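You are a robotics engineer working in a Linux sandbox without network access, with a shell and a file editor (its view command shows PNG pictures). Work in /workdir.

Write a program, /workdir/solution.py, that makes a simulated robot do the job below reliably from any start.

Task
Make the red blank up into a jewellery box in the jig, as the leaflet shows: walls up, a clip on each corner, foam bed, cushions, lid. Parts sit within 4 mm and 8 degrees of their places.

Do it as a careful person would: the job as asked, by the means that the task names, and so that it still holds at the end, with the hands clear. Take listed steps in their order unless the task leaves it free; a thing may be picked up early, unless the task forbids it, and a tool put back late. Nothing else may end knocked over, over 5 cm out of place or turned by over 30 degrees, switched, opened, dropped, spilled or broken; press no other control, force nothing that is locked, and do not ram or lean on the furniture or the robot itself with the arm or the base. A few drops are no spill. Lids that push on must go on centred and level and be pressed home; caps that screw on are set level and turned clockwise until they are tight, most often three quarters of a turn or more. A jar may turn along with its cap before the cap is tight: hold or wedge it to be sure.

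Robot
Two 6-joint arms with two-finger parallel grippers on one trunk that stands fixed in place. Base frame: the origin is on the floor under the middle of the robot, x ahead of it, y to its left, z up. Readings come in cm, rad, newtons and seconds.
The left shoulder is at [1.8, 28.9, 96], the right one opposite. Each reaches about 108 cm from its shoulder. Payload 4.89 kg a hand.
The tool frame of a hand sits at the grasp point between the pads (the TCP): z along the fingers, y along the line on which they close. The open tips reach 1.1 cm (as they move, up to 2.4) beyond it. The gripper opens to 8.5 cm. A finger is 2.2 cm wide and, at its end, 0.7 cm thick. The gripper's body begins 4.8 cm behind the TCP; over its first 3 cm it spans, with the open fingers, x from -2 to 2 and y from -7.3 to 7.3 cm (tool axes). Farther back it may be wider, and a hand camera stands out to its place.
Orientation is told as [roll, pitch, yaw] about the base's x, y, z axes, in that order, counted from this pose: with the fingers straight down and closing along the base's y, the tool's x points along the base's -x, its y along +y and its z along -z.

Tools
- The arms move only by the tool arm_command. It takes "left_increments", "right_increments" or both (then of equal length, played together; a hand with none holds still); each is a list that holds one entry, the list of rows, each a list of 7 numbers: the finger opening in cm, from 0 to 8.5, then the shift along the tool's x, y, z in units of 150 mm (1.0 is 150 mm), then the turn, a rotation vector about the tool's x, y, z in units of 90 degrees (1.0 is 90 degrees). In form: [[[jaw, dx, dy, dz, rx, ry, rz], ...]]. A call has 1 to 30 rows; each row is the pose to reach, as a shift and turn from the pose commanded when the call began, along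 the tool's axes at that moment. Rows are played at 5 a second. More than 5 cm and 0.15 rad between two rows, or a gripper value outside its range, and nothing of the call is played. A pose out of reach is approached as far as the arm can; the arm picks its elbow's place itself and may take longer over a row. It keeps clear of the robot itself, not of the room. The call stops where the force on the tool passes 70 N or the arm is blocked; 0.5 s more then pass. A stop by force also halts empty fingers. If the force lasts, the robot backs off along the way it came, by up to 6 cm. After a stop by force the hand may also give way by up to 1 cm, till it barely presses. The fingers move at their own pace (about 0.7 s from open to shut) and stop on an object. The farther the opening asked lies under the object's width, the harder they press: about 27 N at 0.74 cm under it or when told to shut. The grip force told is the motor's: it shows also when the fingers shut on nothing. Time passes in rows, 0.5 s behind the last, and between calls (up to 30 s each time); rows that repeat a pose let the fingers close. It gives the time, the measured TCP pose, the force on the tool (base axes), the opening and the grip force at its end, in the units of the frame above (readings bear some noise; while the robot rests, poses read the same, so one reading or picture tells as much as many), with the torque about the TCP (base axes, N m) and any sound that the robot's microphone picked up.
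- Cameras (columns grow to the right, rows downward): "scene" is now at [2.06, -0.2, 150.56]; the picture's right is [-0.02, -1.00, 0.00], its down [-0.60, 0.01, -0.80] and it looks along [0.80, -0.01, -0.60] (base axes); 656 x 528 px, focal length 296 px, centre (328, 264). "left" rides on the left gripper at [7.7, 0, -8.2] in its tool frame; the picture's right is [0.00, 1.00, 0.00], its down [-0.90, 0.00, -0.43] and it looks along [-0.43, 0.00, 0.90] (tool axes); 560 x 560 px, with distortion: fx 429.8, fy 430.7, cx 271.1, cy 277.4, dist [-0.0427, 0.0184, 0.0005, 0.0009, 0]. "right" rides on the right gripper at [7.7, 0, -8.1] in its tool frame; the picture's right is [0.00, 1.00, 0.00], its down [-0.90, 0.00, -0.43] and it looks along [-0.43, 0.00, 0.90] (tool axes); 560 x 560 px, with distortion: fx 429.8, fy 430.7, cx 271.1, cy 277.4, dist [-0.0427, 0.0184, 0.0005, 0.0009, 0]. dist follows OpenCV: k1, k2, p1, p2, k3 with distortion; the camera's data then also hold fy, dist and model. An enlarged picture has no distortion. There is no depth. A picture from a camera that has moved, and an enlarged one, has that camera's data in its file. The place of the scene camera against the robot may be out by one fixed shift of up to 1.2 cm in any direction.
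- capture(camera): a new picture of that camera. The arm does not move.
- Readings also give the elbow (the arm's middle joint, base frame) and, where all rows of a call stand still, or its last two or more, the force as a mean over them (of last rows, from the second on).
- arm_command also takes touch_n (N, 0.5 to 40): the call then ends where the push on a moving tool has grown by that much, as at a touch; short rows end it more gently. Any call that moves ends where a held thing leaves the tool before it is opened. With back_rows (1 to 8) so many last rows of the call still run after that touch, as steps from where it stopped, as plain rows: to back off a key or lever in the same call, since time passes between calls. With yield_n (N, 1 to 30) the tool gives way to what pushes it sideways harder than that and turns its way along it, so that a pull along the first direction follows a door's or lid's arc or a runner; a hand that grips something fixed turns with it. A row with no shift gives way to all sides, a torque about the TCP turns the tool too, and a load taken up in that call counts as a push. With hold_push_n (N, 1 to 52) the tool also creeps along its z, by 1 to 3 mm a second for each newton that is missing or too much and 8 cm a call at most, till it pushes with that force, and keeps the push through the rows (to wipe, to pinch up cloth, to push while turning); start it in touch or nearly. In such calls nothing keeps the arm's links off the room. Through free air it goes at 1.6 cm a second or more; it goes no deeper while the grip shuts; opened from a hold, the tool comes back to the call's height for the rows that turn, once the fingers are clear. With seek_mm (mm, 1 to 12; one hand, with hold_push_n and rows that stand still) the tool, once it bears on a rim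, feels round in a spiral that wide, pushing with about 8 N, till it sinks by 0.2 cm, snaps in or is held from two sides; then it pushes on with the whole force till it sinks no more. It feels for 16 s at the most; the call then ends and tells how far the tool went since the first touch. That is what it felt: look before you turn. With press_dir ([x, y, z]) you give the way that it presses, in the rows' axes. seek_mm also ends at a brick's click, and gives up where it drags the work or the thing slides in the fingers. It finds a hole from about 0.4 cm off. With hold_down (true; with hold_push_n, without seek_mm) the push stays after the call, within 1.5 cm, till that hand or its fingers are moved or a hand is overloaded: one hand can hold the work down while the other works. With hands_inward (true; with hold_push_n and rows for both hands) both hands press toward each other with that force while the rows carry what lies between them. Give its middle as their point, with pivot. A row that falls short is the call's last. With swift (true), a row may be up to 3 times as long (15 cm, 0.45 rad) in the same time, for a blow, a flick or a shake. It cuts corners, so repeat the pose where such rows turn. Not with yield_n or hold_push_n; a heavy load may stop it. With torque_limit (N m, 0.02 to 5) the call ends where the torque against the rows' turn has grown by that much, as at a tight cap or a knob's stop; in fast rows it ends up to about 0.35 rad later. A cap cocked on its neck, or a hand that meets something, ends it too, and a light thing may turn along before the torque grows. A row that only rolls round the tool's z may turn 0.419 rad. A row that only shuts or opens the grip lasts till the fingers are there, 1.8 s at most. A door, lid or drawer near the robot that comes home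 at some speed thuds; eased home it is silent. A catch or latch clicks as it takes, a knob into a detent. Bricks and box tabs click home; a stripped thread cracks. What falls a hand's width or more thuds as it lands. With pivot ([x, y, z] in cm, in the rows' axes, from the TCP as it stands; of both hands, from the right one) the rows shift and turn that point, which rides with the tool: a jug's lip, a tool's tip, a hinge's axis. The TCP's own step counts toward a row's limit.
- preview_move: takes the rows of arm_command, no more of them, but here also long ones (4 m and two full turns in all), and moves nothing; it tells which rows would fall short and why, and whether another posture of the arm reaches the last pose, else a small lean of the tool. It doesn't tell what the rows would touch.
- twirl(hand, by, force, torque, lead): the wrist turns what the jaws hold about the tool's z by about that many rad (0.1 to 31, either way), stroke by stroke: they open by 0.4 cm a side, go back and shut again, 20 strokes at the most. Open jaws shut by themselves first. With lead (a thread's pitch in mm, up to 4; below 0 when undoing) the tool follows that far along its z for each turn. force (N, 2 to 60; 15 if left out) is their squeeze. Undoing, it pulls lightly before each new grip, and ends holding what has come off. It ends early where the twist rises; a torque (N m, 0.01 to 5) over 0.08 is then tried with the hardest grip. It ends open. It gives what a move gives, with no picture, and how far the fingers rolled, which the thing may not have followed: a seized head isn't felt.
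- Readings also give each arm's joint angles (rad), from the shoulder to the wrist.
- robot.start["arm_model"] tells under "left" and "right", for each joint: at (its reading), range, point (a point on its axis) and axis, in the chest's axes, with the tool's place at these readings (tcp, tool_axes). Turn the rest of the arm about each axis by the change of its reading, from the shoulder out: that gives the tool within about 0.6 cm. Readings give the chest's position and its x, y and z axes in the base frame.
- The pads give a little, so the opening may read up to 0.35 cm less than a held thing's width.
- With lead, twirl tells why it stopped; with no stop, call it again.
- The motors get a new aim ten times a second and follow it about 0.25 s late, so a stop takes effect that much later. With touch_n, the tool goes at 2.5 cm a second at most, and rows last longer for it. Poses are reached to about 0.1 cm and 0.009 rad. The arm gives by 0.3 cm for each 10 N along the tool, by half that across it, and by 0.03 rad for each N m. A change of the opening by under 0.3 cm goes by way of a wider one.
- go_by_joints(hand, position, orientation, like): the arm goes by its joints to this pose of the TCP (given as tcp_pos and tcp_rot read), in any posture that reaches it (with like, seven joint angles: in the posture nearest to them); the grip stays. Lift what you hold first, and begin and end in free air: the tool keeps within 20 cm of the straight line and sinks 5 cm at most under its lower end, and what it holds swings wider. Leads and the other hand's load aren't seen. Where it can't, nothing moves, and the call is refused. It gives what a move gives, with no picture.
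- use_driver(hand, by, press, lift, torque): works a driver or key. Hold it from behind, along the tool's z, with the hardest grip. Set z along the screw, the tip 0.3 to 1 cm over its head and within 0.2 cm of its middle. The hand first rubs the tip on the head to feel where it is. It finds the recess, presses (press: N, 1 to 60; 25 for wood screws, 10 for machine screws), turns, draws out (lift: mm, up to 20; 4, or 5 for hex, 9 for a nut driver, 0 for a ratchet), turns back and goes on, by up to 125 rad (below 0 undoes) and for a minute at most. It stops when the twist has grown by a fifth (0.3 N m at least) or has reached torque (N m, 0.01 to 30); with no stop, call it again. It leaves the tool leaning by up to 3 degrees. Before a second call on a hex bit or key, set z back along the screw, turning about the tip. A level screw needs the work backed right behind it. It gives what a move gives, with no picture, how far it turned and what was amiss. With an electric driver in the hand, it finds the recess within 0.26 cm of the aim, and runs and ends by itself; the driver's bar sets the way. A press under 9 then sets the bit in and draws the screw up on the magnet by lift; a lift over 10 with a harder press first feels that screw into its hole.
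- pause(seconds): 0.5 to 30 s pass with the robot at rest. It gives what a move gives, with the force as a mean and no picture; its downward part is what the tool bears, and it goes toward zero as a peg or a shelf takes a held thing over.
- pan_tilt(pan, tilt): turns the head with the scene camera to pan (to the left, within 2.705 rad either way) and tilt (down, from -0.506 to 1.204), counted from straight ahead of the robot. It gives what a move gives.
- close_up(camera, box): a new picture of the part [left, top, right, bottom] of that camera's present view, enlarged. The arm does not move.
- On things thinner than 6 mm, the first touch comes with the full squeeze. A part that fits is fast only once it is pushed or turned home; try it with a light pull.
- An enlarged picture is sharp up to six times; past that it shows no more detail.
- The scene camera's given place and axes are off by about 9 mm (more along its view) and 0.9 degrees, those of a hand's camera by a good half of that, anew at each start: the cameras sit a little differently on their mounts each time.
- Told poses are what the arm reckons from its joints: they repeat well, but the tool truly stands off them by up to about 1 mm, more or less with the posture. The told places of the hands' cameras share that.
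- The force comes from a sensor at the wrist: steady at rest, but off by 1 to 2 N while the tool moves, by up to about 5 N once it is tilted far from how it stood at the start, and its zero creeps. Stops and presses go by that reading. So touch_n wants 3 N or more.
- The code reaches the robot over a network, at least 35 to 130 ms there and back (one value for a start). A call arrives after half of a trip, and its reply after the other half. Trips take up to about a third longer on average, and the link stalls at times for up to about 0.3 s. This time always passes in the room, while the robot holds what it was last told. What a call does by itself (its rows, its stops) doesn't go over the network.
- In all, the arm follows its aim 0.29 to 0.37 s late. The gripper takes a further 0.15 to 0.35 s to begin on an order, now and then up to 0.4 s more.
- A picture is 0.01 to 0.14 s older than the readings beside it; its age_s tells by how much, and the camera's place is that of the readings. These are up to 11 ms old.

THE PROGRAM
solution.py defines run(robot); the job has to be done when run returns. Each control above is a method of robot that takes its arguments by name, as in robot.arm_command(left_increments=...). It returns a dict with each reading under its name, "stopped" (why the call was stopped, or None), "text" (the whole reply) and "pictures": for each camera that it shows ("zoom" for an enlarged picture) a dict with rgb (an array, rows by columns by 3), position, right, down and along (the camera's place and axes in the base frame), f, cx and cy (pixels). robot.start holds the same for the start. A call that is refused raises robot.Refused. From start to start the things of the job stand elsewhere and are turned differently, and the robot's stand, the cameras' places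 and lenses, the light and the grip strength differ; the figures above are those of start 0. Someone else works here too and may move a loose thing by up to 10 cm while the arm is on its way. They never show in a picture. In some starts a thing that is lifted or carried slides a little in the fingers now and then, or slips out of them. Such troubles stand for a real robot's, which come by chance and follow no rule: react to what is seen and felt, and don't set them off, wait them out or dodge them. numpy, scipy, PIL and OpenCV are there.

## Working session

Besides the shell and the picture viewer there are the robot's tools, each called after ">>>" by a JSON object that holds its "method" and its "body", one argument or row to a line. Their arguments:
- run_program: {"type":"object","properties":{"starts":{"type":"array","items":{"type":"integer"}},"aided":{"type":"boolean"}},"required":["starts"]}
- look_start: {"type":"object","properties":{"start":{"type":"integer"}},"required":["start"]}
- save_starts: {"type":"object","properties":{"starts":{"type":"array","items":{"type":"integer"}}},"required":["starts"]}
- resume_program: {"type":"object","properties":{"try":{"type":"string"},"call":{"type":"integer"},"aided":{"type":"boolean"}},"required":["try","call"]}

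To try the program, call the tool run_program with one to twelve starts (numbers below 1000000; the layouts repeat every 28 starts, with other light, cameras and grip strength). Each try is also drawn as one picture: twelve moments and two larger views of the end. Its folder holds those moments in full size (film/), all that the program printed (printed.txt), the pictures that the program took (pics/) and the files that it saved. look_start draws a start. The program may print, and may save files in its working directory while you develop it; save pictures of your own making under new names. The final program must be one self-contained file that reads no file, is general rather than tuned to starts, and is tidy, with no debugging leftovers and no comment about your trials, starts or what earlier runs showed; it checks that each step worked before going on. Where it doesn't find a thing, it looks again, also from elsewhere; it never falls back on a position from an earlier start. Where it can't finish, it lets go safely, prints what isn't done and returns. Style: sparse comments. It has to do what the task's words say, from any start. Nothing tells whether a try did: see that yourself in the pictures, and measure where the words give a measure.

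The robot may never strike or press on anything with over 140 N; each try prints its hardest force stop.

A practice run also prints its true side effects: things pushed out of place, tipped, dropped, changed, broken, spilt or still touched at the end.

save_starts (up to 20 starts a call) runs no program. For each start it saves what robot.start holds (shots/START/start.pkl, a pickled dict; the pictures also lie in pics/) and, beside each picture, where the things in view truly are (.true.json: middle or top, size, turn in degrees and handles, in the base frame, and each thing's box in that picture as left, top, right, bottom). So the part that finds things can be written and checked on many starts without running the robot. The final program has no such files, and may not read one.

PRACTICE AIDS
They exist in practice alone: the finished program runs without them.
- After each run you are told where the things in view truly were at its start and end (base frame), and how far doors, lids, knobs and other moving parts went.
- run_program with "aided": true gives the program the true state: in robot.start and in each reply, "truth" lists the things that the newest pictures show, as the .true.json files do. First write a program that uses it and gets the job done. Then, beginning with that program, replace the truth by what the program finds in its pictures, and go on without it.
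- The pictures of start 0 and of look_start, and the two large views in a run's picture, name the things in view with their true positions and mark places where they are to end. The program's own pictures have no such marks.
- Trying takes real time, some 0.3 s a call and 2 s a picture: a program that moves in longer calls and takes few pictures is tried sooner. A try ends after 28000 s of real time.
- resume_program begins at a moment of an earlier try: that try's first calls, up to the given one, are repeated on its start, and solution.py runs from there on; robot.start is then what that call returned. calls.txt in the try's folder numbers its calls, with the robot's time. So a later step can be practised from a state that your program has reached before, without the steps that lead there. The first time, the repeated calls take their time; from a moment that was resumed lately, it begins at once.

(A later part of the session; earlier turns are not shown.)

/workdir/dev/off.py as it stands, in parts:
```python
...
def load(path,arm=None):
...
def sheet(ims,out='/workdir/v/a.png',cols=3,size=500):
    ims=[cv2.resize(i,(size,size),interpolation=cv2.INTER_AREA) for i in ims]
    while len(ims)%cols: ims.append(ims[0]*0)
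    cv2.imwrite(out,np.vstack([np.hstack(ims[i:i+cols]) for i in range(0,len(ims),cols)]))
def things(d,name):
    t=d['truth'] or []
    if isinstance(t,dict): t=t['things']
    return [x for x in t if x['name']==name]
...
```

View /workdir/runs/019_start23/film.png

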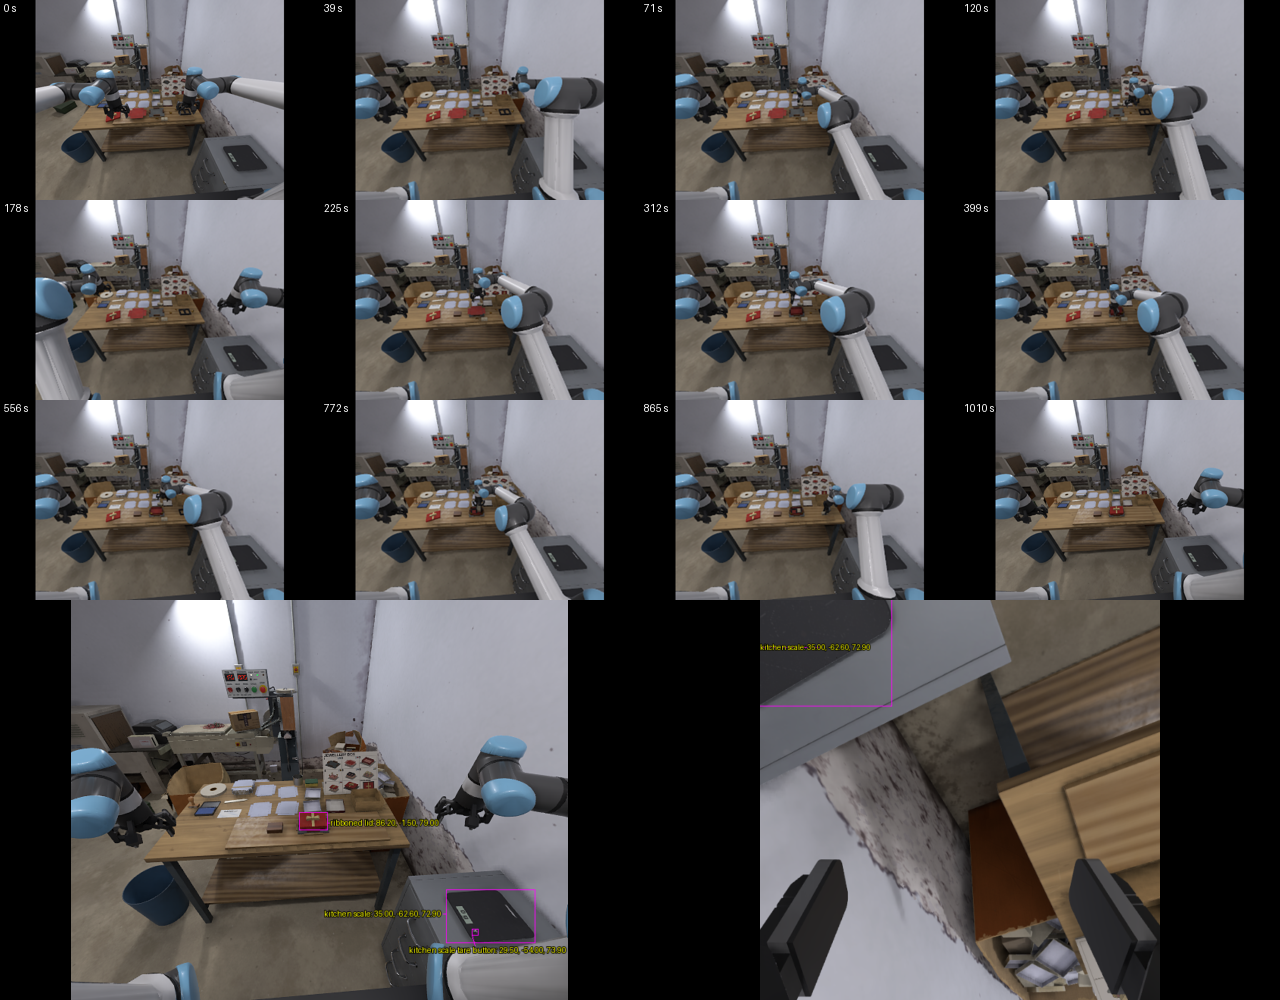

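```bash
cd /workdir; cut -c1-260 runs/019_start13/log.txt | sed -n '/^\[408/,/^\[503/p' ; echo; for s in 6 23; do echo == $s; cut -c1-250 runs/019_start$s/log.txt | grep -v -E "take |gripped|descend|lower |first|tray|DONE" | sed -E 's/stopped in row ([0-9]+) \((right|left) hand\)/stop\1/; s/the force on the tool changed by as much.*/touch/' ; done
```

```text
[408 1139s] seated cushion [3.226 0.877] [0.037 0.046 0.091] 0.088 [ERR [-0.01 -0.21 0.08] 0 89.0] [[[far 88.3] [left 88.7] [near 85.6] [right 86.1]] [[[81.3 -1.5 75.3] -90.0 0]]]
[414 1156s] inspect cushion [-11.475 1.034 0.617] [[2.839 0.936 7] [2.404 0.931 8]] [ERR [0.05 -0.08 0.07] 0 -148.0]
[414 1157s] plan 2.802 0 [-0.042 2.69 1.67] width 3.6 leans 0.26 0.262 strains 0.006 0.919
[417 1169s] take cushion [2.146 0.883] [-0.005 0.008 0.0] [ERR [0.05 -0.07 0.07] 0 -148.0]
[420 1176s] gripped 3.6 3.61 [0.8 0.3 0.4]
[421 1181s]    right [76.06 0.32 84.61] [-0.042 -0.176 0.939] F [0.2 0.1 0.3] gap 2.83 0.0 stopped in row 15 (right hand): the held thing left the tool; the commanded pose is now the mea []
[427 1199s] inspect cushion [-5.234 1.707 6.498] [[-0.061 0.267 94] [-0.179 0.261 62]] [ERR [3.14 -2.03 9.58] 90 -179.0]
[437 1220s] inspect cushion [-10.799 1.545 0.7] [[3.678 0.936 90] [3.546 0.937 89]] [ERR [0.1 -0.13 0.03] 90 -179.0]
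[437 1221s] plan 12.405 12 [-4.0 -29.0 1.12] width 2.7 leans 0.006 0.0 strains 0.11 0.005
[439 1226s] take cushion [4.399 0.896] [-0.055 0.037 -0.0] [ERR [0.04 -0.1 0.03] 90 -179.0]
[442 1232s] gripped 2.7 2.71 [0.7 -0.1 0.0]
[444 1239s] in hand cushion [1.124 0.984 0.832 1.222 0.276 -0.523] [-0.131 0.002 0.23] [0.0 -0.168 0.0] [ERR [0.04 -0.09 -0.18] 91 -104.0]
[446 1243s]    right [77.2 -30.54 78.24] [0.0 0.175 0.52] F [0.8 -1.1 0.2] gap 2.69 42.6 stopped in row 5 (right hand): the force on the tool changed by as much as was asked; the comma []
[454 1266s] inspect cushion [-4.202 -28.971 1.12] [[4.102 0.942 90] [3.954 0.943 90]] [ERR [0.02 -0.08 0.05] 90 124.0]
[454 1266s] plan 10.604 7 [-4.0 -29.0 0.67] width 6.3 leans 0.785 0.785 strains 0.003 0.102
[457 1279s] take cushion [3.931 0.959] [-0.06 0.014 -0.001] [ERR [-0.04 -0.07 0.05] 90 124.0]
[460 1286s] gripped 6.3 6.37 [-1.5 1.0 -1.5]
[462 1296s] in hand cushion [2.835 2.673 1.746 1.858 1.122 1.273] [-0.136 -0.0 0.193] [-0.0 -0.003 0.0] [ERR [0.19 -0.01 0.12] 0 1.0]
[472 1322s] inspect cushion [-4.202 -28.971 0.67] [[3.548 0.953 1] [2.81 0.946 5]] [ERR [-0.05 -0.05 0.05] 0 0.0]
[472 1323s] plan 0.78 -2 [-0.042 2.69 1.67] width 3.6 leans 0.24 0.262 strains 0.005 0.919
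[475 1333s] take cushion [3.783 0.952] [-0.025 0.035 0.002] [ERR [-0.07 -0.02 0.05] 0 0.0]
[478 1341s] gripped 3.6 3.56 [0.5 0.1 0.2]
[479 1345s]    right [78.76 -16.44 84.05] [-0.002 -0.175 0.857] F [-0.5 -0.7 -0.8] gap 2.83 0.0 stopped in row 11 (right hand): the held thing left the tool; the commanded pose is now the mea []
[485 1365s] inspect cushion [-2.641 -14.977 5.936] [] []
[495 1388s] inspect cushion [-4.042 -24.833 0.7] [[3.06 0.952 1] [1.271 0.962 69]] [ERR [0.04 -0.05 0.07] 0 -10.0]
[495 1389s] plan 2.78 0 [-0.042 2.69 1.67] width 3.6 leans 0.24 0.262 strains 0.005 0.919
[497 1396s] take cushion [3.589 0.928] [-0.022 0.012 -0.001] [ERR [0.02 -0.04 0.07] 0 -10.0]
[500 1404s] gripped 3.6 3.56 [0.9 -0.3 2.7]
[502 1412s] in hand cushion [2.493 2.349 1.824 1.506 1.087 -0.082] [-0.041 0.001 0.209] [0.0 -0.015 -0.0] [ERR [0.19 -0.02 -0.0] 1 -90.0]
[504 1416s]    descend [-0.108 -0.039 0.168] 0.01
[506 1418s] lower [0.0 0.0 0.0] [-0.048 0.051 1.868] [ERR [0.12 -0.05 0.05] 1 -91.0]
[507 1423s]    right [81.16 1.15 80.0] [0.002 -0.246 -0.014] F [0.0 0.9 0.2] gap 3.56 42.8 stopped in row 11 (right hand): the force on the tool changed by as much as was asked; the comm []
[507 1423s]    first [0.022 0.061 0.018] [-0.4 0.5 0.6] [-0.04 -0.06 -0.01]
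[509 1430s]    more [0.032 0.061 0.008] [-0.2 -0.4 3.9] [0.03 0.1 0.03] [[[far 88.1] [left 88.6] [near 85.6] [right 86.1]] [[[81.3 -1.5 75.3] -90.0 0]]] [ERR [0.19 -0.04 -0.01] 0 -90.0]
[517 1452s] seated cushion [3.103 0.912] [-0.063 0.065 0.013] 0.03 [ERR [0.16 -0.11 0.08] 0 -90.0] [[[far 88.1] [left 88.6] [near 85.6] [right 86.1]] [[[81.3 -1.5 75.3] -90.0 0]]]
[517 1452s] DONE fit_cushions
[524 1477s] inspect lid [2.277 43.899 0.536] [[6.862 0.791 9] [-1.185 0.692 25]] [ERR [0.03 -0.08 -0.31] 8 141.0]
[524 1477s] plan 0.169 0 [-2.0 20.0 2.12] width 2.0 leans 0.15 0.0 strains 0.012 0.11
[526 1482s] take lid [4.662 0.785] [0.005 0.02 0.001] [ERR [0.03 -0.06 -0.31] 8 141.0]
[529 1488s] gripped 2.0 2.21 [1.0 -0.7 0.6]
[532 1502s] in hand lid [3.336 3.197 0.706 1.451 -0.469 -0.017] [-0.122 0.0 -0.028] [0.001 0.005 -0.0] [ERR [0.01 -0.07 -0.21] 0 -141.0]
[534 1507s]    left [79.4 18.48 80.16] [-0.005 -0.003 -2.451] F [0.4 0.4 -1.1] gap 2.21 39.8 stopped in row 5 (left hand): the force on the tool changed by as much as was asked; the comman []
[543 1535s] inspect lid [-1.861 20.013 2.12] [[6.718 0.795 0] [-1.38 0.643 23]] [ERR [0.13 -0.11 -0.23] 0 -140.0]
[543 1535s] plan 0.857 0 [-0.012 -0.045 3.67] width 2.0 leans 0.26 0.262 strains 0.291 0.026
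[545 1543s] take lid [5.373 0.808] [0.018 0.045 0.009] [ERR [0.15 -0.07 -0.22] 0 -140.0]
[548 1550s] gripped 2.0 2.21 [1.1 0.5 0.5]
[550 1556s] in hand lid [3.495 3.356 0.602 1.518 -0.462 0.98] [0.1 0.001 -0.014] [-0.001 0.009 0.003] [ERR [0.01 -0.01 -0.17] 0 -90.0]
[552 1559s]    descend [0.049 0.063 0.048] 0.007
[554 1561s] lower [0.0 0.0 0.0] [-0.061 -0.037 1.648] [ERR [0.02 -0.08 -0.17] 1 -90.0]
[555 1567s]    right [81.25 -2.19 81.89] [0.0 -0.267 1.571] F [1.6 0.3 0.7] gap 2.21 39.7 stopped in row 10 (right hand): the force on the tool changed by as much as was asked; the comm []
[555 1567s]    first [-0.021 0.013 0.068] [0.4 0.0 0.1] [0.0 -0.03 0.0]
[557 1572s]    more [-0.011 0.023 0.048] [-0.4 0.3 3.3] [-0.1 0.03 0.01] [[[far 88.3] [left 88.9] [near 85.7] [right 85.9]] [[[81.3 -1.5 75.3] -90.0 0]]] [ERR [0.06 -0.04 -0.18] 0 -90.0]
[565 1591s] seated lid [6.466 0.799] [-0.02 -0.022 -0.084] 0.004 [ERR [0.08 -0.05 -0.22] 0 -90.0] [[[far 88.3] [left 88.9] [near 85.7] [right 85.9]] [[[81.3 -1.5 75.3] -90.0 0]]]
[565 1591s] DONE fit_lid

== 6
[13 32s] jig right 0.893 [81.264 -11.563 75.125] -0.004
[37 81s] inspect foam bed [1.909 -21.828 0.0] [[4.442 0.854 1] [4.355 0.852 1]] [ERR [0.06 -0.04 0.04] 0 94.0]
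[43 98s] inspect cushion [13.782 -17.908 0.0] [[2.451 0.952 24] [1.335 0.935 17]] [ERR [0.05 -0.02 0.15] 22 133.0]
[49 113s] inspect cushion [12.194 -8.693 0.0] [[3.227 0.925 3] [1.481 0.928 71]] [ERR [0.08 -0.03 0.11] 4 128.0]
[55 128s] inspect clip [-0.28 -34.513 0.0] [[4.496 0.935 1] [2.754 0.914 4]] [ERR [-0.02 -0.12 0.17] 0 137.0]
[61 144s] inspect clip [-10.207 -1.757 0.0] [[4.851 0.917 0] [-0.063 0.903 176]] [ERR [0.02 -0.03 0.17] 0 136.0]
[67 158s] inspect clip [-12.963 -14.838 -0.0] [[4.048 0.954 40] [1.505 0.926 47]] [ERR [-0.03 -0.04 0.04] 39 71.0]
[73 172s] inspect clip [-11.7 -33.491 0.0] [[5.184 0.926 0] [3.178 0.921 5]] [ERR [0.06 -0.06 0.13] 0 150.0]
[79 190s] inspect blank [-0.888 19.957 1.92] [[4.709 0.98 0] [0.848 0.962 3]] [ERR [0.09 -0.08 0.04] 0 -90.0]
[90 216s] jig left 0.9 [81.126 -11.548 75.248] -0.005
[98 238s] inspect lid [4.05 38.507 0.7] [[6.965 0.796 0] [-1.197 0.634 12]] [ERR [-0.04 -0.08 -0.08] 0 171.0]
[99 243s] blank [-2.283 20.476 2.049] 20.603 0.003 [[[far -0.0] [left -0.0] [near -0.0] [right -0.0]] [[[79.2 9.0 77.1] -90.0 0]]]
[99 243s] pinch 1.194 0 5.05 1 0.44 0.44
[114 296s] inspect blank [0.007 -0.075 2.02] [[2.771 0.966 2] [-1.228 0.901 10]] [ERR [0.08 -0.02 0.21] 0 -91.0]
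[114 296s] blank [0.189 -0.057 1.998] 0.198 0.015 [[[far -0.0] [left 1.1] [near 26.7] [right -0.0]] [[[81.4 -11.6 77.1] -91.0 0]]]
[121 316s] press [-0.0 0.0 2.12] [-4.2 -1.0 30.5] 0.568
[133 344s] press [2.6 -3.9 1.92] [2.0 -5.1 51.4] 1.268
[145 375s] press [-2.6 3.9 1.92] [-7.2 4.8 52.2] 1.238
[154 397s] press [-0.0 0.0 1.92] [-1.8 0.8 20.4] 1.698
[161 415s] press [-0.0 0.0 0.52] [-1.6 -0.6 28.6] 0.338
[168 435s] box 0.801 [0.05 -0.008 0.144] [-0.001 0.002 -0.003] [[[far 85.4] [left 87.6] [near 88.5] [right 87.0]] [[[81.2 -11.5 75.3] -90.0 0]]]
[174 453s] inspect clip [-9.846 -1.868 0.244] [[4.868 0.921 1] [-0.071 0.907 175]] [ERR [0.03 -0.03 0.16] 0 136.0]
[174 454s] plan 2.132 0 [-4.18 -5.68 2.65] width 0.72 leans 0.011 0.0 strains 0.305 0.907
[181 476s] in hand clip [4.276 4.135 3.992 4.028 1.948 3.889] [-0.172 0.003 0.175] [0.0 0.029 -0.0] [ERR [0.07 0.1 -0.11] 1 180.0]
[187 491s] pushed True [-0.029 0.007 -0.147] [-0.2 1.1 -0.2] [[[far 85.1] [left 87.6] [near 88.5] [right 86.7]] [[[81.2 -11.5 75.3] -90.0 0]]] [ERR [0.03 0.08 -0.07] 3 -180.0]
[195 510s] seated clip [4.103 0.881] [-0.02 -0.159 0.091] 0.013 [ERR [0.06 0.07 0.07] 0 -180.0] [[[far 85.0] [left 87.6] [near 88.5] [right 86.7]] [[[81.2 -11.5 75.3] -90.0 0]]]
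[201 525s] inspect clip [-11.201 -33.398 0.205] [[3.279 0.919 1] [3.028 0.898 5]] [ERR [0.02 -0.05 0.14] 0 150.0]
[201 526s] plan 1.851 0 [4.18 5.68 2.65] width 0.72 leans 0.014 0.0 strains 0.103 1.059
[208 551s] in hand clip [3.523 3.384 1.596 3.295 1.439 1.743] [-0.168 0.006 0.152] [0.0 0.042 0.0] [ERR [0.03 -0.29 -0.09] 1 0.0]
[214 568s] pushed True [-0.068 0.02 -0.149] [-0.7 -0.2 0.4] [[[far 87.5] [left 87.2] [near 86.5] [right 86.7]] [[[81.3 -11.5 75.4] -90.0 0]]] [ERR [0.03 -0.32 -0.17] 2 0.0]
[222 586s] seated clip [4.918 0.701] [0.057 0.157 0.109] 0.011 [ERR [-0.04 -0.3 0.07] 0 0.0] [[[far 87.1] [left 87.3] [near 86.5] [right 86.7]] [[[81.2 -11.5 75.4] -90.0 0]]]
[228 603s] inspect clip [0.113 -34.457 0.241] [[4.585 0.939 1] [2.398 0.917 5]] [ERR [-0.01 -0.11 0.12] 0 138.0]
[228 603s] plan 3.279 0 [-4.18 5.68 2.65] width 0.72 leans 0.015 0.0 strains 0.108 2.513
[235 622s] in hand clip [3.368 3.227 1.502 3.13 0.975 2.699] [-0.015 0.003 -0.081] [0.0 0.023 0.0] [ERR [0.08 -0.23 -0.08] 0 90.0]
[241 640s] pushed True [0.022 0.009 -0.066] [-1.2 -0.4 1.8] [[[far 84.7] [left 87.8] [near 89.1] [right 86.5]] [[[81.2 -11.5 75.4] -90.0 1]]] [ERR [0.11 -0.19 0.01] 2 90.0]
[249 660s] seated clip [5.522 0.785] [-0.042 0.083 0.099] 0.01 [ERR [0.1 -0.17 0.07] 1 90.0] [[[far 84.7] [left 87.8] [near 88.8] [right 86.5]] [[[81.2 -11.5 75.4] -90.0 1]]]
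[255 675s] inspect clip [-13.293 -15.578 -0.682] [[3.619 0.948 38] [3.209 0.947 39]] [ERR [-0.03 -0.16 0.09] 38 71.0]
[255 676s] plan 10.171 7 [-6.0 -33.0 0.12] width 2.4 leans 0.395 0.262 strains 0.302 0.102
[262 699s] in hand clip [2.748 2.628 2.373 2.224 2.197 0.566] [0.076 -0.001 -0.038] [-0.0 0.034 0.0] [ERR [-0.06 -0.07 0.26] 1 -179.0]
[264 704s]    right [73.14 -44.56 77.54] [-0.003 -0.293 -0.002] F [-1.9 -1.1 -0.2] gap 2.35 21.2 stop5: touch
[272 724s] inspect clip [-6.119 -32.978 0.12] [[4.47 0.911 0] [0.391 0.878 13]] [ERR [0.07 -0.07 0.18] 0 -179.0]
[272 725s] plan 2.204 -1 [4.18 -5.68 2.65] width 0.72 leans 0.008 0.0 strains 0.004 2.541
[279 749s] in hand clip [3.279 3.144 2.88 2.998 0.753 0.758] [-0.122 0.001 0.124] [0.0 0.024 -0.0] [ERR [0.03 0.05 0.02] 1 -90.0]
[285 764s] pushed True [-0.068 -0.09 -0.024] [-0.2 -0.7 2.2] [[[far 88.2] [left 87.8] [near 85.6] [right 86.4]] [[[81.3 -11.5 75.3] -90.0 0]]] [ERR [0.01 0.07 0.05] 2 -90.0]
[293 786s] seated clip [5.382 0.8] [0.068 -0.148 0.063] 0.009 [ERR [-0.08 0.14 0.07] 0 -90.0] [[[far 88.0] [left 87.8] [near 85.6] [right 86.4]] [[[81.3 -11.5 75.4] -90.0 0]]]
[300 810s] press [-0.0 0.0 0.92] [-2.3 -0.1 26.2] 0.688
[302 814s] pressed [[[far 88.5] [left 88.5] [near 85.5] [right 86.2]] [[[81.3 -11.5 75.3] -90.0 0]]] [[[76.9 -17.3 77.7] -180.0 0] [[85.5 -17.3 77.7] -90.0 0] [[76.9 -5.7 77.7] 90.0 0] [[85.6 -5.7 77.7] 0.0 0]]
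[308 834s] inspect foam bed [1.799 -21.773 0.118] [[4.3 0.852 1] [4.282 0.852 1]] [ERR [0.04 -0.05 0.01] 0 94.0]
[308 835s] plan 0.229 0 [0.016 -0.017 1.12] width 1.8 leans 0.014 0.0 strains 0.11 0.119
[315 857s] in hand foam bed [3.1 2.958 1.374 1.786 -0.036 1.87] [0.02 -0.006 -0.009] [0.001 0.004 0.0] [ERR [0.16 -0.11 0.02] 1 90.0]
[322 877s]    more [0.008 -0.024 -0.097] [-0.8 -0.9 6.0] [0.13 0.08 0.02] [[[far 88.4] [left 88.5] [near 85.5] [right 86.2]] [[[81.3 -11.5 75.3] -90.0 0]]] [ERR [0.08 -0.1 -0.05] 0 90.0]
[330 901s] seated foam bed [4.595 0.773] [-0.077 0.0 -0.016] 0.036 [ERR [0.18 -0.08 0.04] 0 90.0] [[[far 88.4] [left 88.5] [near 85.5] [right 86.2]] [[[81.3 -11.5 75.3] -90.0 0]]]
[336 916s] inspect cushion [11.719 -8.567 0.99] [[3.036 0.919 2] [0.782 0.931 77]] [ERR [0.08 -0.03 0.08] 4 128.0]
[336 917s] plan 2.107 0 [-0.074 -2.767 1.67] width 3.6 leans 0.042 0.0 strains 0.154 0.914
[343 942s] in hand cushion [3.535 3.395 1.647 2.073 0.922 0.785] [-0.159 0.0 0.063] [0.0 -0.021 -0.0] [ERR [0.12 -0.04 -0.0] 2 89.0]
[350 958s]    more [0.02 -0.016 -0.024] [-0.4 -0.9 6.3] [0.14 0.13 0.02] [[[far 88.4] [left 88.5] [near 85.5] [right 86.2]] [[[81.3 -11.5 75.3] -90.0 0]]] [ERR [0.11 -0.04 -0.03] 1 89.0]
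[358 984s] seated cushion [3.515 0.88] [-0.091 -0.033 0.004] 0.021 [ERR [0.08 -0.03 0.09] 0 89.0] [[[far 88.4] [left 88.5] [near 85.5] [right 86.2]] [[[81.3 -11.5 75.3] -90.0 0]]]
[364 1001s] inspect cushion [13.484 -18.06 0.63] [[2.726 0.944 24] [1.542 0.933 18]] [ERR [0.02 -0.01 0.06] 21 133.0]
[364 1002s] plan 8.15 7 [-4.0 -20.0 0.67] width 3.6 leans 0.099 0.524 strains 0.099 0.005
[371 1023s] in hand cushion [3.308 3.167 0.969 1.81 0.454 1.024] [-0.258 0.001 0.201] [0.0 -0.071 0.0] [ERR [0.04 0.12 0.01] 4 180.0]
[381 1048s] inspect cushion [-4.072 -19.985 0.67] [[3.561 0.893 2] [1.224 0.92 62]] [ERR [0.02 -0.09 0.12] 0 180.0]
[381 1048s] plan 1.179 -1 [-0.048 2.733 1.67] width 3.6 leans 0.249 0.262 strains 0.005 0.309
[389 1071s] in hand cushion [2.972 2.828 1.707 1.78 0.916 -0.62] [-0.082 0.002 0.139] [-0.0 -0.017 0.001] [ERR [0.15 -0.11 0.05] 2 90.0]
[396 1089s]    more [-0.002 0.021 0.001] [-0.5 0.5 5.9] [-0.14 0.03 -0.05] [[[far 88.4] [left 88.5] [near 85.5] [right 86.2]] [[[81.3 -11.5 75.3] -90.0 0]]] [ERR [0.12 -0.12 -0.0] 2 90.0]
[404 1112s] seated cushion [2.812 0.906] [-0.072 0.044 -0.078] 0.042 [ERR [0.13 -0.13 0.09] 0 90.0] [[[far 88.4] [left 88.5] [near 85.5] [right 86.2]] [[[81.3 -11.5 75.3] -90.0 0]]]
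[411 1136s] inspect lid [4.097 38.281 0.896] [[6.619 0.797 0] [-1.147 0.655 20]] [ERR [-0.01 -0.07 -0.07] 0 171.0]
[411 1136s] plan 0.136 0 [-2.0 20.0 2.12] width 2.0 leans 0.002 0.0 strains 0.018 0.118
[418 1158s] in hand lid [3.785 3.645 0.614 1.415 -0.545 2.02] [-0.012 0.001 -0.109] [-0.001 0.005 -0.0] [ERR [-0.06 -0.1 0.05] 0 -145.0]
[420 1163s]    left [79.19 8.34 80.3] [0.003 0.0 0.597] F [-1.1 0.3 -0.6] gap 2.2 20.6 stop5: touch
[429 1190s] inspect lid [-1.928 20.007 2.12] [[6.751 0.797 0] [-1.607 0.65 24]] [ERR [0.06 -0.03 -0.2] 0 -145.0]
[429 1190s] plan 0.334 0 [0.016 -0.017 3.67] width 2.0 leans 0.085 0.087 strains 0.19 0.027
[436 1215s] in hand lid [3.816 3.676 0.415 3.564 0.479 -0.169] [-0.021 -0.003 -0.026] [0.0 0.002 0.0] [ERR [0.01 -0.09 -0.18] 0 90.0]
[441 1230s]    right [81.27 -11.34 81.76] [0.0 -0.091 -1.571] F [-2.2 -0.6 0.4] gap 2.2 19.4 stop10: touch
[443 1238s]    more [-0.002 0.005 0.032] [-1.0 -0.1 3.1] [0.07 0.04 0.0] [[[far 88.2] [left 88.0] [near 85.8] [right 86.8]] [[[81.3 -11.5 75.3] -90.0 0]]] [ERR [0.08 -0.17 -0.17] 0 90.0]
[451 1259s] seated lid [6.385 0.798] [0.011 0.069 -0.0] 0.006 [ERR [0.08 -0.08 -0.21] 0 90.0] [[[far 88.2] [left 87.9] [near 85.8] [right 86.9]] [[[81.3 -11.5 75.3] -90.0 0]]]
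== 23
[13 34s] jig right 0.894 [86.216 -1.46 75.16] 0.001
[37 83s] inspect foam bed [-1.71 -30.829 0.0] [[5.044 0.873 1] [5.029 0.873 1]] [ERR [0.03 0.01 -0.01] 0 -90.0]
[43 99s] inspect cushion [12.627 -4.806 0.0] [[1.802 0.897 56] [0.845 0.932 79]] [ERR [-0.15 0.09 0.36] 0 -28.0]
[49 114s] inspect cushion [-12.019 -7.603 0.0] [[3.605 0.934 2] [3.082 0.928 5]] [ERR [-0.02 0.02 0.11] 0 178.0]
[55 129s] inspect clip [2.104 -22.568 0.0] [[5.585 0.888 1] [2.281 0.857 14]] [ERR [-0.03 0.06 0.14] 0 -98.0]
[61 146s] inspect clip [-0.117 -40.268 0.0] [[4.558 0.911 2] [3.338 0.931 5]] [ERR [0.05 0.02 0.13] 0 152.0]
[67 161s] inspect clip [-2.382 -15.151 0.0] [[5.522 0.913 0] [2.422 0.904 6]] [ERR [0.04 -0.0 0.14] 0 97.0]
[73 177s] inspect clip [-9.976 -0.369 0.0] [[6.265 0.917 1] [2.705 0.906 8]] [ERR [-0.08 0.04 0.09] 0 -56.0]
[79 194s] inspect blank [-1.055 20.104 1.92] [[5.277 0.98 0] [-0.255 0.947 19]] [ERR [-0.03 0.02 0.07] 0 -90.0]
[90 222s] jig left 0.917 [86.117 -1.582 75.15] -0.006
[98 244s] inspect lid [-2.632 46.086 0.7] [[6.748 0.798 8] [6.748 0.798 8]] [ERR [-0.01 -0.1 -0.2] 8 105.0]
[99 248s] blank [-2.015 20.485 2.007] 20.584 0.0 [[[far -0.0] [left -0.0] [near -0.0] [right -0.0]] [[[84.2 19.0 77.1] -90.0 0]]]
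[99 248s] pinch 1.275 0 5.05 1 0.44 0.44
[114 294s] inspect blank [-0.004 0.064 2.02] [[2.898 0.967 0] [2.247 0.962 5]] [ERR [0.07 0.1 0.06] 0 -91.0]
[114 294s] blank [-0.04 0.067 1.998] 0.081 0.014 [[[far -0.0] [left 0.9] [near 25.7] [right -0.0]] [[[86.1 -1.5 77.1] -91.0 0]]]
[122 315s] press [0.0 0.0 2.12] [0.5 -0.1 30.7] 0.864
[134 346s] press [2.6 -3.9 1.92] [2.3 -5.1 45.7] 1.282
[146 377s] press [-2.6 3.9 1.92] [-8.0 4.6 49.0] 1.234
[157 403s]    right [86.85 -0.85 77.87] [-0.001 -0.043 0.316] F [-1.0 -0.4 3.3] gap 0.0 26.8 stop3: the force on the tool passed its limit at 70 N (the readings are []
[157 403s] press [0.0 0.0 1.92] [-1.3 0.5 4.0] 1.664
[164 418s] press [0.0 0.0 0.52] [-1.9 -1.2 25.6] 0.344
[171 438s] box 0.794 [0.036 -0.035 0.145] [0.001 -0.0 0.003] [[[far 86.2] [left 89.3] [near 87.6] [right 85.3]] [[[86.2 -1.5 75.3] -90.0 0]]]
[177 454s] inspect clip [-1.979 -15.443 0.182] [[5.322 0.918 0] [1.621 0.899 8]] [ERR [0.05 -0.01 0.13] 0 97.0]
[177 455s] plan 3.316 0 [-4.18 -5.68 2.65] width 0.72 leans 0.007 0.0 strains 0.119 2.539
[184 476s] in hand clip [2.711 3.773 3.962 3.747 1.744 1.312] [-0.054 0.003 -0.064] [0.0 0.041 -0.0] [ERR [0.07 0.0 0.03] 0 -180.0]
[190 491s] pushed True [-0.05 -0.025 -0.08] [-0.3 -1.4 2.2] [[[far 85.9] [left 86.6] [near 87.8] [right 88.4]] [[[86.2 -1.5 75.3] -90.0 0]]] [ERR [0.09 0.03 0.03] 2 -180.0]
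[198 511s] seated clip [5.756 0.779] [-0.121 -0.034 0.052] 0.012 [ERR [0.14 0.05 0.11] 0 180.0] [[[far 85.8] [left 86.5] [near 87.8] [right 88.1]] [[[86.2 -1.5 75.3] -90.0 0]]]
[204 526s] inspect clip [-10.496 -0.197 0.127] [[5.855 0.907 1] [2.623 0.898 9]] [ERR [-0.09 0.05 0.14] 0 -56.0]
[204 526s] plan 3.591 0 [-4.18 5.68 2.65] width 0.72 leans 0.011 0.0 strains 0.118 2.66
[213 562s] in hand clip [4.862 4.722 2.61 4.673 1.759 2.142] [-0.023 0.005 0.098] [0.0 0.024 0.0] [ERR [0.04 -0.02 0.09] 1 90.0]
[219 576s] pushed True [0.007 -0.017 -0.043] [-0.3 -0.3 1.9] [[[far 84.8] [left 87.5] [near 88.7] [right 86.9]] [[[86.2 -1.5 75.3] -90.0 1]]] [ERR [0.01 0.01 0.07] 2 90.0]
[227 592s] seated clip [5.768 0.756] [-0.061 0.077 0.057] 0.012 [ERR [0.03 -0.09 0.11] 0 90.0] [[[far 84.8] [left 87.5] [near 88.7] [right 86.9]] [[[86.2 -1.5 75.4] -90.0 0]]]
[233 608s] inspect clip [1.75 -22.076 0.177] [[5.814 0.896 1] [2.592 0.864 13]] [ERR [-0.03 0.06 0.12] 0 -98.0]
[233 608s] plan 4.62 0 [4.18 -5.68 2.65] width 0.72 leans 0.271 0.262 strains 0.308 2.534
[246 642s] inspect clip [1.755 -22.076 0.163] [] []
[257 672s] inspect clip [3.331 -15.814 0.7] [[6.075 0.876 0] [3.822 0.867 5]] [ERR [0.01 0.09 0.15] 0 -87.0]
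[257 673s] plan 3.421 -1 [4.18 -5.68 2.65] width 0.72 leans 0.268 0.262 strains 0.112 2.534
[264 692s] in hand clip [1.421 1.281 1.176 0.447 -0.286 0.217] [0.044 0.008 -0.05] [0.001 0.028 0.0] [ERR [-0.06 0.07 0.2] 1 -90.0]
[270 713s] pushed True [-0.068 -0.058 0.059] [2.8 -1.3 4.5] [[[far 86.7] [left 86.6] [near 87.4] [right 88.1]] [[[86.2 -1.5 75.3] -90.0 1]]] [ERR [-0.04 0.1 0.17] 1 -90.0]
[278 732s] seated clip [4.354 0.72] [0.046 -0.015 0.104] 0.106 [ERR [-0.1 0.17 0.11] 1 -90.0] [[[far 86.4] [left 86.4] [near 87.2] [right 88.0]] [[[86.2 -1.5 75.4] -90.0 1]]]
[284 749s] inspect clip [4.188 -5.674 2.65] [[5.758 0.685 0] [4.295 0.723 6]] [ERR [0.01 0.11 0.15] 1 -90.0]
[284 749s] plan 6.839 0 [4.18 -5.68 2.65] width 0.72 leans 0.264 0.262 strains 2.534 2.534
[291 766s] in hand clip [1.322 1.182 1.035 0.319 -0.965 -0.023] [-0.017 0.006 -0.078] [0.0 0.023 0.0] [ERR [-0.04 0.07 0.19] 0 -90.0]
[297 782s] pushed True [0.015 0.02 0.042] [0.6 -1.6 3.6] [[[far 89.2] [left 84.9] [near 84.9] [right 89.7]] [[[86.3 -1.5 75.4] -90.0 1]]] [ERR [-0.02 0.08 0.15] 1 -90.0]
[305 803s] seated clip [5.911 0.684] [0.051 -0.005 0.02] 0.01 [ERR [-0.1 0.07 0.11] 1 -90.0] [[[far 88.6] [left 84.8] [near 84.8] [right 89.5]] [[[86.3 -1.5 75.4] -90.0 1]]]
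[311 821s] inspect clip [0.133 -40.72 -1.228] [[5.457 0.896 1] [3.354 0.925 7]] [ERR [0.05 0.02 0.16] 0 152.0]
[311 821s] plan 5.227 0 [4.18 5.68 2.65] width 0.72 leans 0.269 0.262 strains 0.309 3.574
[319 854s] in hand clip [4.665 4.525 3.442 2.697 0.932 1.727] [-0.11 0.002 -0.01] [0.0 0.011 -0.0] [ERR [-0.12 -0.01 0.05] 1 0.0]
[325 871s] pushed True [-0.041 -0.115 -0.057] [1.8 -1.1 1.6] [[[far 88.7] [left 86.2] [near 84.8] [right 88.4]] [[[86.3 -1.5 75.4] -90.0 1]]] [ERR [-0.07 0.04 0.05] 1 0.0]
[333 892s] seated clip [5.021 0.619] [0.056 0.103 0.021] 0.002 [ERR [-0.11 -0.07 0.11] 1 0.0] [[[far 88.7] [left 86.2] [near 84.8] [right 88.4]] [[[86.3 -1.5 75.4] -90.0 1]]]
[340 910s] press [0.0 0.0 0.92] [-2.1 0.0 25.0] 0.744
[342 914s] pressed [[[far 88.7] [left 86.5] [near 85.2] [right 88.3]] [[[86.3 -1.5 75.3] -90.0 0]]] [[[81.9 -7.3 77.7] -180.0 0] [[90.5 -7.2 77.7] -90.0 0] [[81.9 4.3 77.7] 90.0 0]]
[348 931s] inspect foam bed [-1.982 -31.034 0.034] [[4.998 0.868 0] [4.976 0.868 1]] [ERR [0.02 0.03 0.01] 0 -90.0]
[348 932s] plan 0.664 0 [-0.019 0.035 1.12] width 1.8 leans 0.091 0.087 strains 0.308 0.235
[355 952s] in hand foam bed [3.341 3.208 0.488 1.883 0.064 0.968] [0.07 0.006 -0.012] [-0.001 -0.002 0.0] [ERR [0.06 0.02 0.07] 0 -90.0]
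[362 971s]    more [-0.039 0.018 -0.072] [-1.3 0.1 6.0] [-0.17 0.15 0.05] [[[far 88.7] [left 86.5] [near 85.2] [right 88.3]] [[[86.3 -1.5 75.3] -90.0 0]]] [ERR [0.05 -0.01 0.01] 0 -90.0]
[370 995s] seated foam bed [4.621 0.792] [-0.066 0.039 -0.011] 0.013 [ERR [0.1 -0.03 0.08] 0 -90.0] [[[far 88.7] [left 86.5] [near 85.2] [right 88.3]] [[[86.3 -1.5 75.3] -90.0 0]]]
[376 1011s] inspect cushion [-12.038 -7.519 0.647] [[3.395 0.924 2] [2.991 0.919 5]] [ERR [-0.01 0.02 0.14] 0 178.0]
[376 1012s] plan 2.019 0 [-0.075 -2.676 1.67] width 3.6 leans 0.027 0.0 strains 0.007 1.176
[383 1031s] in hand cushion [3.033 2.893 2.697 1.365 0.672 -0.032] [-0.038 -0.0 0.078] [0.0 -0.006 -0.0] [ERR [0.08 0.09 0.01] 2 -90.0]
[390 1046s]    more [-0.023 -0.024 -0.017] [-1.7 -0.5 6.5] [-0.01 -0.02 -0.01] [[[far 88.6] [left 86.5] [near 85.2] [right 88.3]] [[[86.3 -1.5 75.3] -90.0 0]]] [ERR [0.02 0.05 0.01] 2 -90.0]
[398 1067s] seated cushion [3.25 0.913] [-0.065 -0.067 -0.038] 0.027 [ERR [0.04 0.16 0.13] 0 -90.0] [[[far 88.6] [left 86.5] [near 85.2] [right 88.3]] [[[86.3 -1.5 75.3] -90.0 0]]]
[404 1084s] inspect cushion [12.234 -4.748 1.297] [[3.289 0.916 2] [0.945 0.884 51]] [ERR [-0.03 -0.01 0.15] 0 -28.0]
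[404 1085s] plan 9.376 7 [-5.0 -30.0 0.67] width 3.6 leans 0.498 0.524 strains 0.836 0.007
[411 1109s] in hand cushion [2.815 2.673 1.122 1.643 -0.432 0.654] [-0.13 0.001 0.055] [0.0 -0.025 -0.0] [ERR [0.01 0.09 0.06] 2 -1.0]
[421 1138s] inspect cushion [-4.959 -30.007 0.67] [[3.877 0.907 1] [0.972 0.879 32]] [ERR [0.0 0.08 0.1] 0 -1.0]
[421 1139s] plan 1.226 -1 [-0.094 2.824 1.67] width 3.6 leans 0.246 0.262 strains 0.007 0.356
[429 1166s] in hand cushion [3.009 2.869 1.179 0.713 0.775 -0.406] [-0.009 0.0 -0.048] [-0.0 -0.01 0.001] [ERR [-0.02 0.02 0.08] 1 -90.0]
[434 1176s]    right [86.0 1.3 79.77] [-0.005 -0.246 0.005] F [0.6 -0.7 -0.1] gap 3.55 28.3 stop10: touch
[436 1181s]    more [-0.068 -0.054 -0.021] [-1.0 0.8 3.3] [-0.17 -0.05 -0.06] [[[far 88.7] [left 86.5] [near 85.3] [right 88.3]] [[[86.3 -1.5 75.3] -90.0 0]]] [ERR [0.04 -0.01 0.11] 0 -90.0]
[444 1202s] seated cushion [3.159 0.916] [-0.099 -0.017 0.084] 0.003 [ERR [0.12 0.06 0.13] 0 -90.0] [[[far 88.7] [left 86.5] [near 85.3] [right 88.3]] [[[86.3 -1.5 75.3] -90.0 0]]]
[451 1226s] inspect lid [-2.629 45.963 0.539] [[6.788 0.797 8] [6.788 0.797 8]] [ERR [-0.03 -0.05 -0.21] 8 105.0]
[451 1226s] plan 0.172 0 [-2.0 20.0 2.12] width 2.0 leans 0.139 0.0 strains 0.011 0.122
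[458 1246s] in hand lid [3.686 3.547 0.714 1.413 -0.525 3.323] [0.182 0.003 0.042] [-0.001 0.017 -0.0] [ERR [-0.0 -0.12 -0.12] 1 38.0]
[469 1278s] inspect lid [-2.028 19.997 2.12] [[6.741 0.798 0] [-1.262 0.671 26]] [ERR [0.03 0.09 -0.17] 0 38.0]
[469 1278s] plan 1.53 0 [-0.019 0.035 3.67] width 2.0 leans 0.437 0.436 strains 0.261 0.055
[476 1299s] in hand lid [3.013 2.874 -0.199 1.093 -0.1 0.837] [-0.056 0.001 -0.072] [-0.0 -0.005 -0.001] [ERR [-0.05 0.12 -0.08] 0 90.0]
[481 1311s]    right [86.18 -2.49 81.85] [0.0 -0.434 1.567] F [-0.1 -1.5 0.8] gap 2.21 32.9 stop10: touch
[483 1318s]    more [-0.018 -0.03 0.023] [-0.6 -0.2 3.4] [0.11 0.01 0.03] [[[far 88.6] [left 87.2] [near 85.3] [right 87.6]] [[[86.3 -1.5 75.3] -90.0 0]]] [ERR [-0.01 0.06 -0.14] 0 90.0]
[491 1339s] seated lid [6.799 0.796] [0.009 -0.049 -0.07] 0.003 [ERR [-0.0 0.07 -0.17] 0 90.0] [[[far 88.6] [left 87.2] [near 85.3] [right 87.6]] [[[86.3 -1.5 75.3] -90.0 0]]]
```

```bash
cd /workdir/dev; cat > t20.py <<'EOF'
from off import *
ims=[]
for n in ('0437','0454','0472'):
    d=load(f'/workdir/runs/019_start13/{n}_inspect.pkl')
    print([ (t['centre'],t['yaw'],t['tilt'],t['size']) for t in things(d,'ring cushion')])
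    ims+=[v.rgb[...,::-1] for v in d['views']]
sheet(ims,cols=3,size=440)
EOF
python t20.py
```

```text
[([70.5, 0.1, 76.2], -179.0, 90, [3.6, 6.3, 2.7]), ([81.2, -4.2, 76.8], 89.0, 0, [3.6, 6.3, 2.7])]
[([76.7, -30.7, 76.2], 124.0, 90, [3.6, 6.3, 2.7]), ([81.2, -4.2, 76.8], 89.0, 0, [3.6, 6.3, 2.7])]
[([76.9, -30.5, 75.7], 0.0, 0, [3.6, 6.3, 2.7]), ([81.2, -4.2, 76.8], 89.0, 0, [3.6, 6.3, 2.7])]
```

View /workdir/v/a.png

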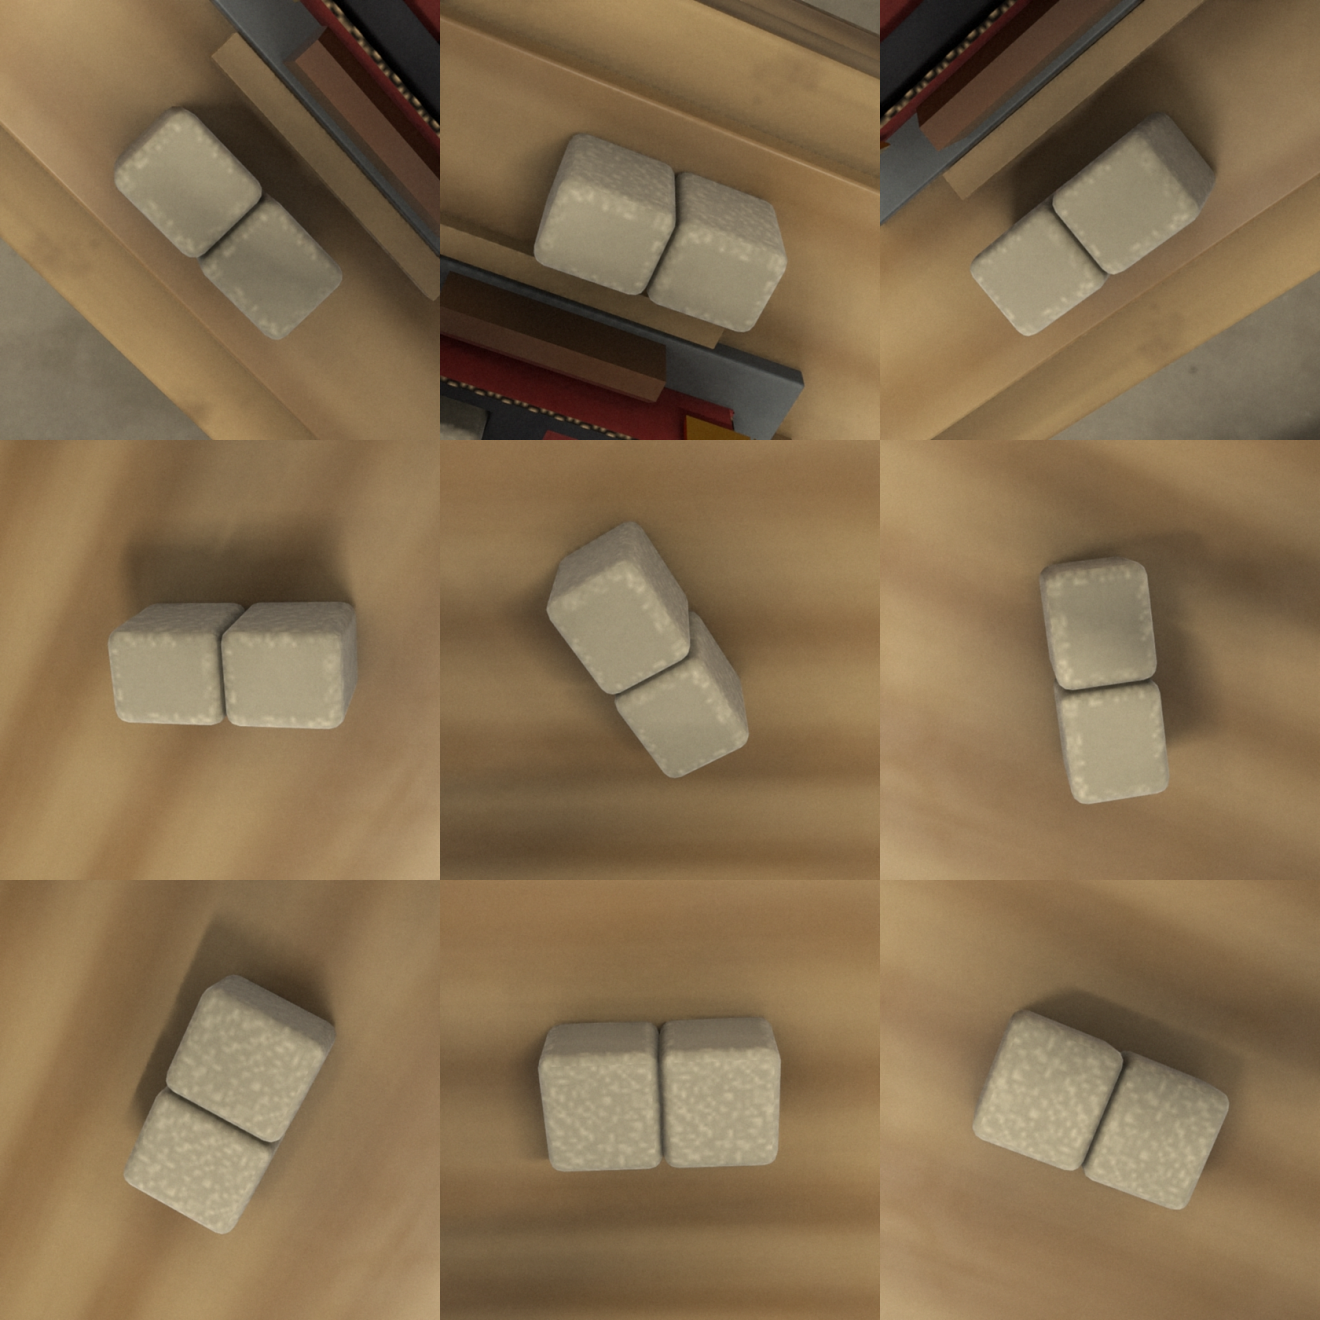

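```bash
cd /workdir/dev; cat > t21.py <<'EOF'
import json,glob,numpy as np
for s in range(28):
    ts={}
    for f in glob.glob(f'/workdir/shots/{s}/pics/*.true.json'):
        d=json.load(open(f)); d=d['things'] if isinstance(d,dict) else d
        for t in d: ts[(t['name'],tuple(t['centre']))]=t
    g=lambda n:[t for k,t in ts.items() if k[0]==n]
    J=np.array(g('red tray blank')[0]['centre'])-(-2,20.5,2.0)
    print(s,J[:2],'cush',[((t['centre']-J).round(1).tolist(),t['yaw'],t['tilt']) for t in g('ring cushion')])
EOF
python t21.py; python - <<'EOF'
import json
d=json.load(open('/workdir/shots/5/pics/000_scene.true.json'))
d=d['things'] if isinstance(d,dict) else d
print([t for t in d if 'cushion' in t['name']])
EOF
```

```text
0 [ 86.2 -11.5] cush [([13.3, -22.7, -0.1], 103.0, 33), ([1.2, -20.3, 0.6], 104.0, 0)]
1 [ 86.2 -21.5] cush [([-4.7, -13.5, 0.6], -101.0, 0), ([13.1, -1.3, 0.7], -87.0, 28)]
2 [ 81.2 -11.5] cush [([-12.3, -9.9, 0.6], 78.0, 0), ([12.4, -11.1, 0.8], -70.0, 0)]
3 [76.2 -6.5] cush [([12.8, -19.5, 0.8], -44.0, 0), ([10.6, -6.2, 0.8], 18.0, 2)]
4 [81.2 -1.5] cush [([7.6, -15.0, 0.6], 103.0, 0), ([-11.0, -19.1, 0.6], -92.0, 0)]
5 [81.2 -6.5] cush [([-11.1, -32.6, 0.6], -14.0, 0), ([-4.4, -43.1, -0.3], 80.0, 90)]
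6 [ 81.2 -11.5] cush [([11.7, -8.6, 0.9], 128.0, 4), ([13.5, -18.1, 0.5], 133.0, 22)]
7 [ 81.2 -16.5] cush [([14.7, 9.2, -0.1], 90.0, 90), ([13.7, -21.2, 0.5], -132.0, 27)]
8 [ 86.2 -11.5] cush [([-6.5, -19.0, 0.6], 100.0, 0), ([13.1, -18.1, 0.7], -51.0, 26)]
9 [86.2 -6.5] cush [([16.3, -17.4, 0.1], -150.0, 32), ([-11.9, -32.5, 0.6], -140.0, 0)]
10 [86.2 -6.5] cush [([-5.0, -20.3, 0.6], 177.0, 0), ([7.7, -17.5, 0.6], -102.0, 0)]
11 [ 81.2 -16.5] cush [([13.3, -22.0, -0.8], -93.0, 0), ([7.3, -34.3, 0.6], 178.0, 0)]
12 [86.2 -6.5] cush [([-10.6, -26.9, 0.6], 43.0, 0), ([-12.1, -7.9, 0.6], -20.0, 0)]
13 [81.2 -1.5] cush [([-11.5, 1.0, 0.6], -148.0, 0), ([3.7, -17.3, 0.6], -141.0, 0)]
14 [ 81.2 -11.5] cush [([12.0, -5.8, 1.0], -107.0, 7), ([3.4, -18.2, 0.6], 8.0, 0)]
15 [86.2 -1.5] cush [([-7.2, -15.8, 0.6], 72.0, 0), ([6.2, -28.2, 0.6], 88.0, 0)]
16 [81.2 -1.5] cush [([-8.8, -13.4, 0.6], 18.0, 0), ([-11.9, -5.3, 0.6], -108.0, 0)]
17 [81.2 -6.5] cush [([-13.3, -6.2, 0.6], 168.0, 0), ([7.3, -17.4, 0.6], 161.0, 0)]
18 [ 86.2 -11.5] cush [([12.3, -22.2, 0.6], 52.0, 34), ([12.1, -6.9, 0.8], -121.0, 17)]
19 [ 76.2 -11.5] cush [([13.3, -16.2, 0.4], 58.0, 18), ([-12.0, -32.7, 0.6], 34.0, 0)]
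20 [ 76.2 -11.5] cush [([14.4, -20.8, 0.6], -72.0, 23), ([12.0, -0.9, 1.0], -74.0, 0)]
21 [ 86.2 -21.5] cush [([-10.8, -1.3, 0.6], -160.0, 0), ([7.6, -27.0, 0.6], -157.0, 0)]
22 [ 86.2 -11.5] cush [([-13.2, -6.5, 0.6], -4.0, 0), ([-4.1, -21.4, 0.6], 86.0, 0)]
23 [86.2 -1.5] cush [([-12.0, -7.5, 0.6], 178.0, 0), ([12.4, -4.8, 1.0], -28.0, 0)]
24 [81.2 -1.5] cush [([13.2, -17.7, 0.8], 72.0, 0), ([16.9, 0.3, -0.1], -22.0, 90)]
25 [81.2 -1.5] cush [([-4.8, -13.6, 0.6], -142.0, 0), ([15.3, 3.9, 0.7], 39.0, 23)]
26 [81.2 -6.5] cush [([13.6, -4.8, 1.0], -180.0, 0), ([12.6, -18.0, 0.7], -70.0, 24)]
27 [ 86.2 -16.5] cush [([13.3, 9.2, -0.6], 107.0, 0), ([11.5, -18.6, 0.8], -66.0, 0)]
[{'name': 'ring cushion', 'centre': [70.1, -39.1, 75.7], 'size': [3.6, 6.3, 2.7], 'yaw': -14.0, 'tilt': 0, 'foot_top_z': [74.4, 77.1], 'box': [432, 269, 455, 285]}, {'name': 'ring cushion', 'centre': [76.8, -49.6, 74.8], 'size': [3.6, 6.3, 2.7], 'yaw': 80.0, 'tilt': 90, 'foot_top_z': [73.0, 76.5], 'box': [462, 252, 476, 273]}]
```

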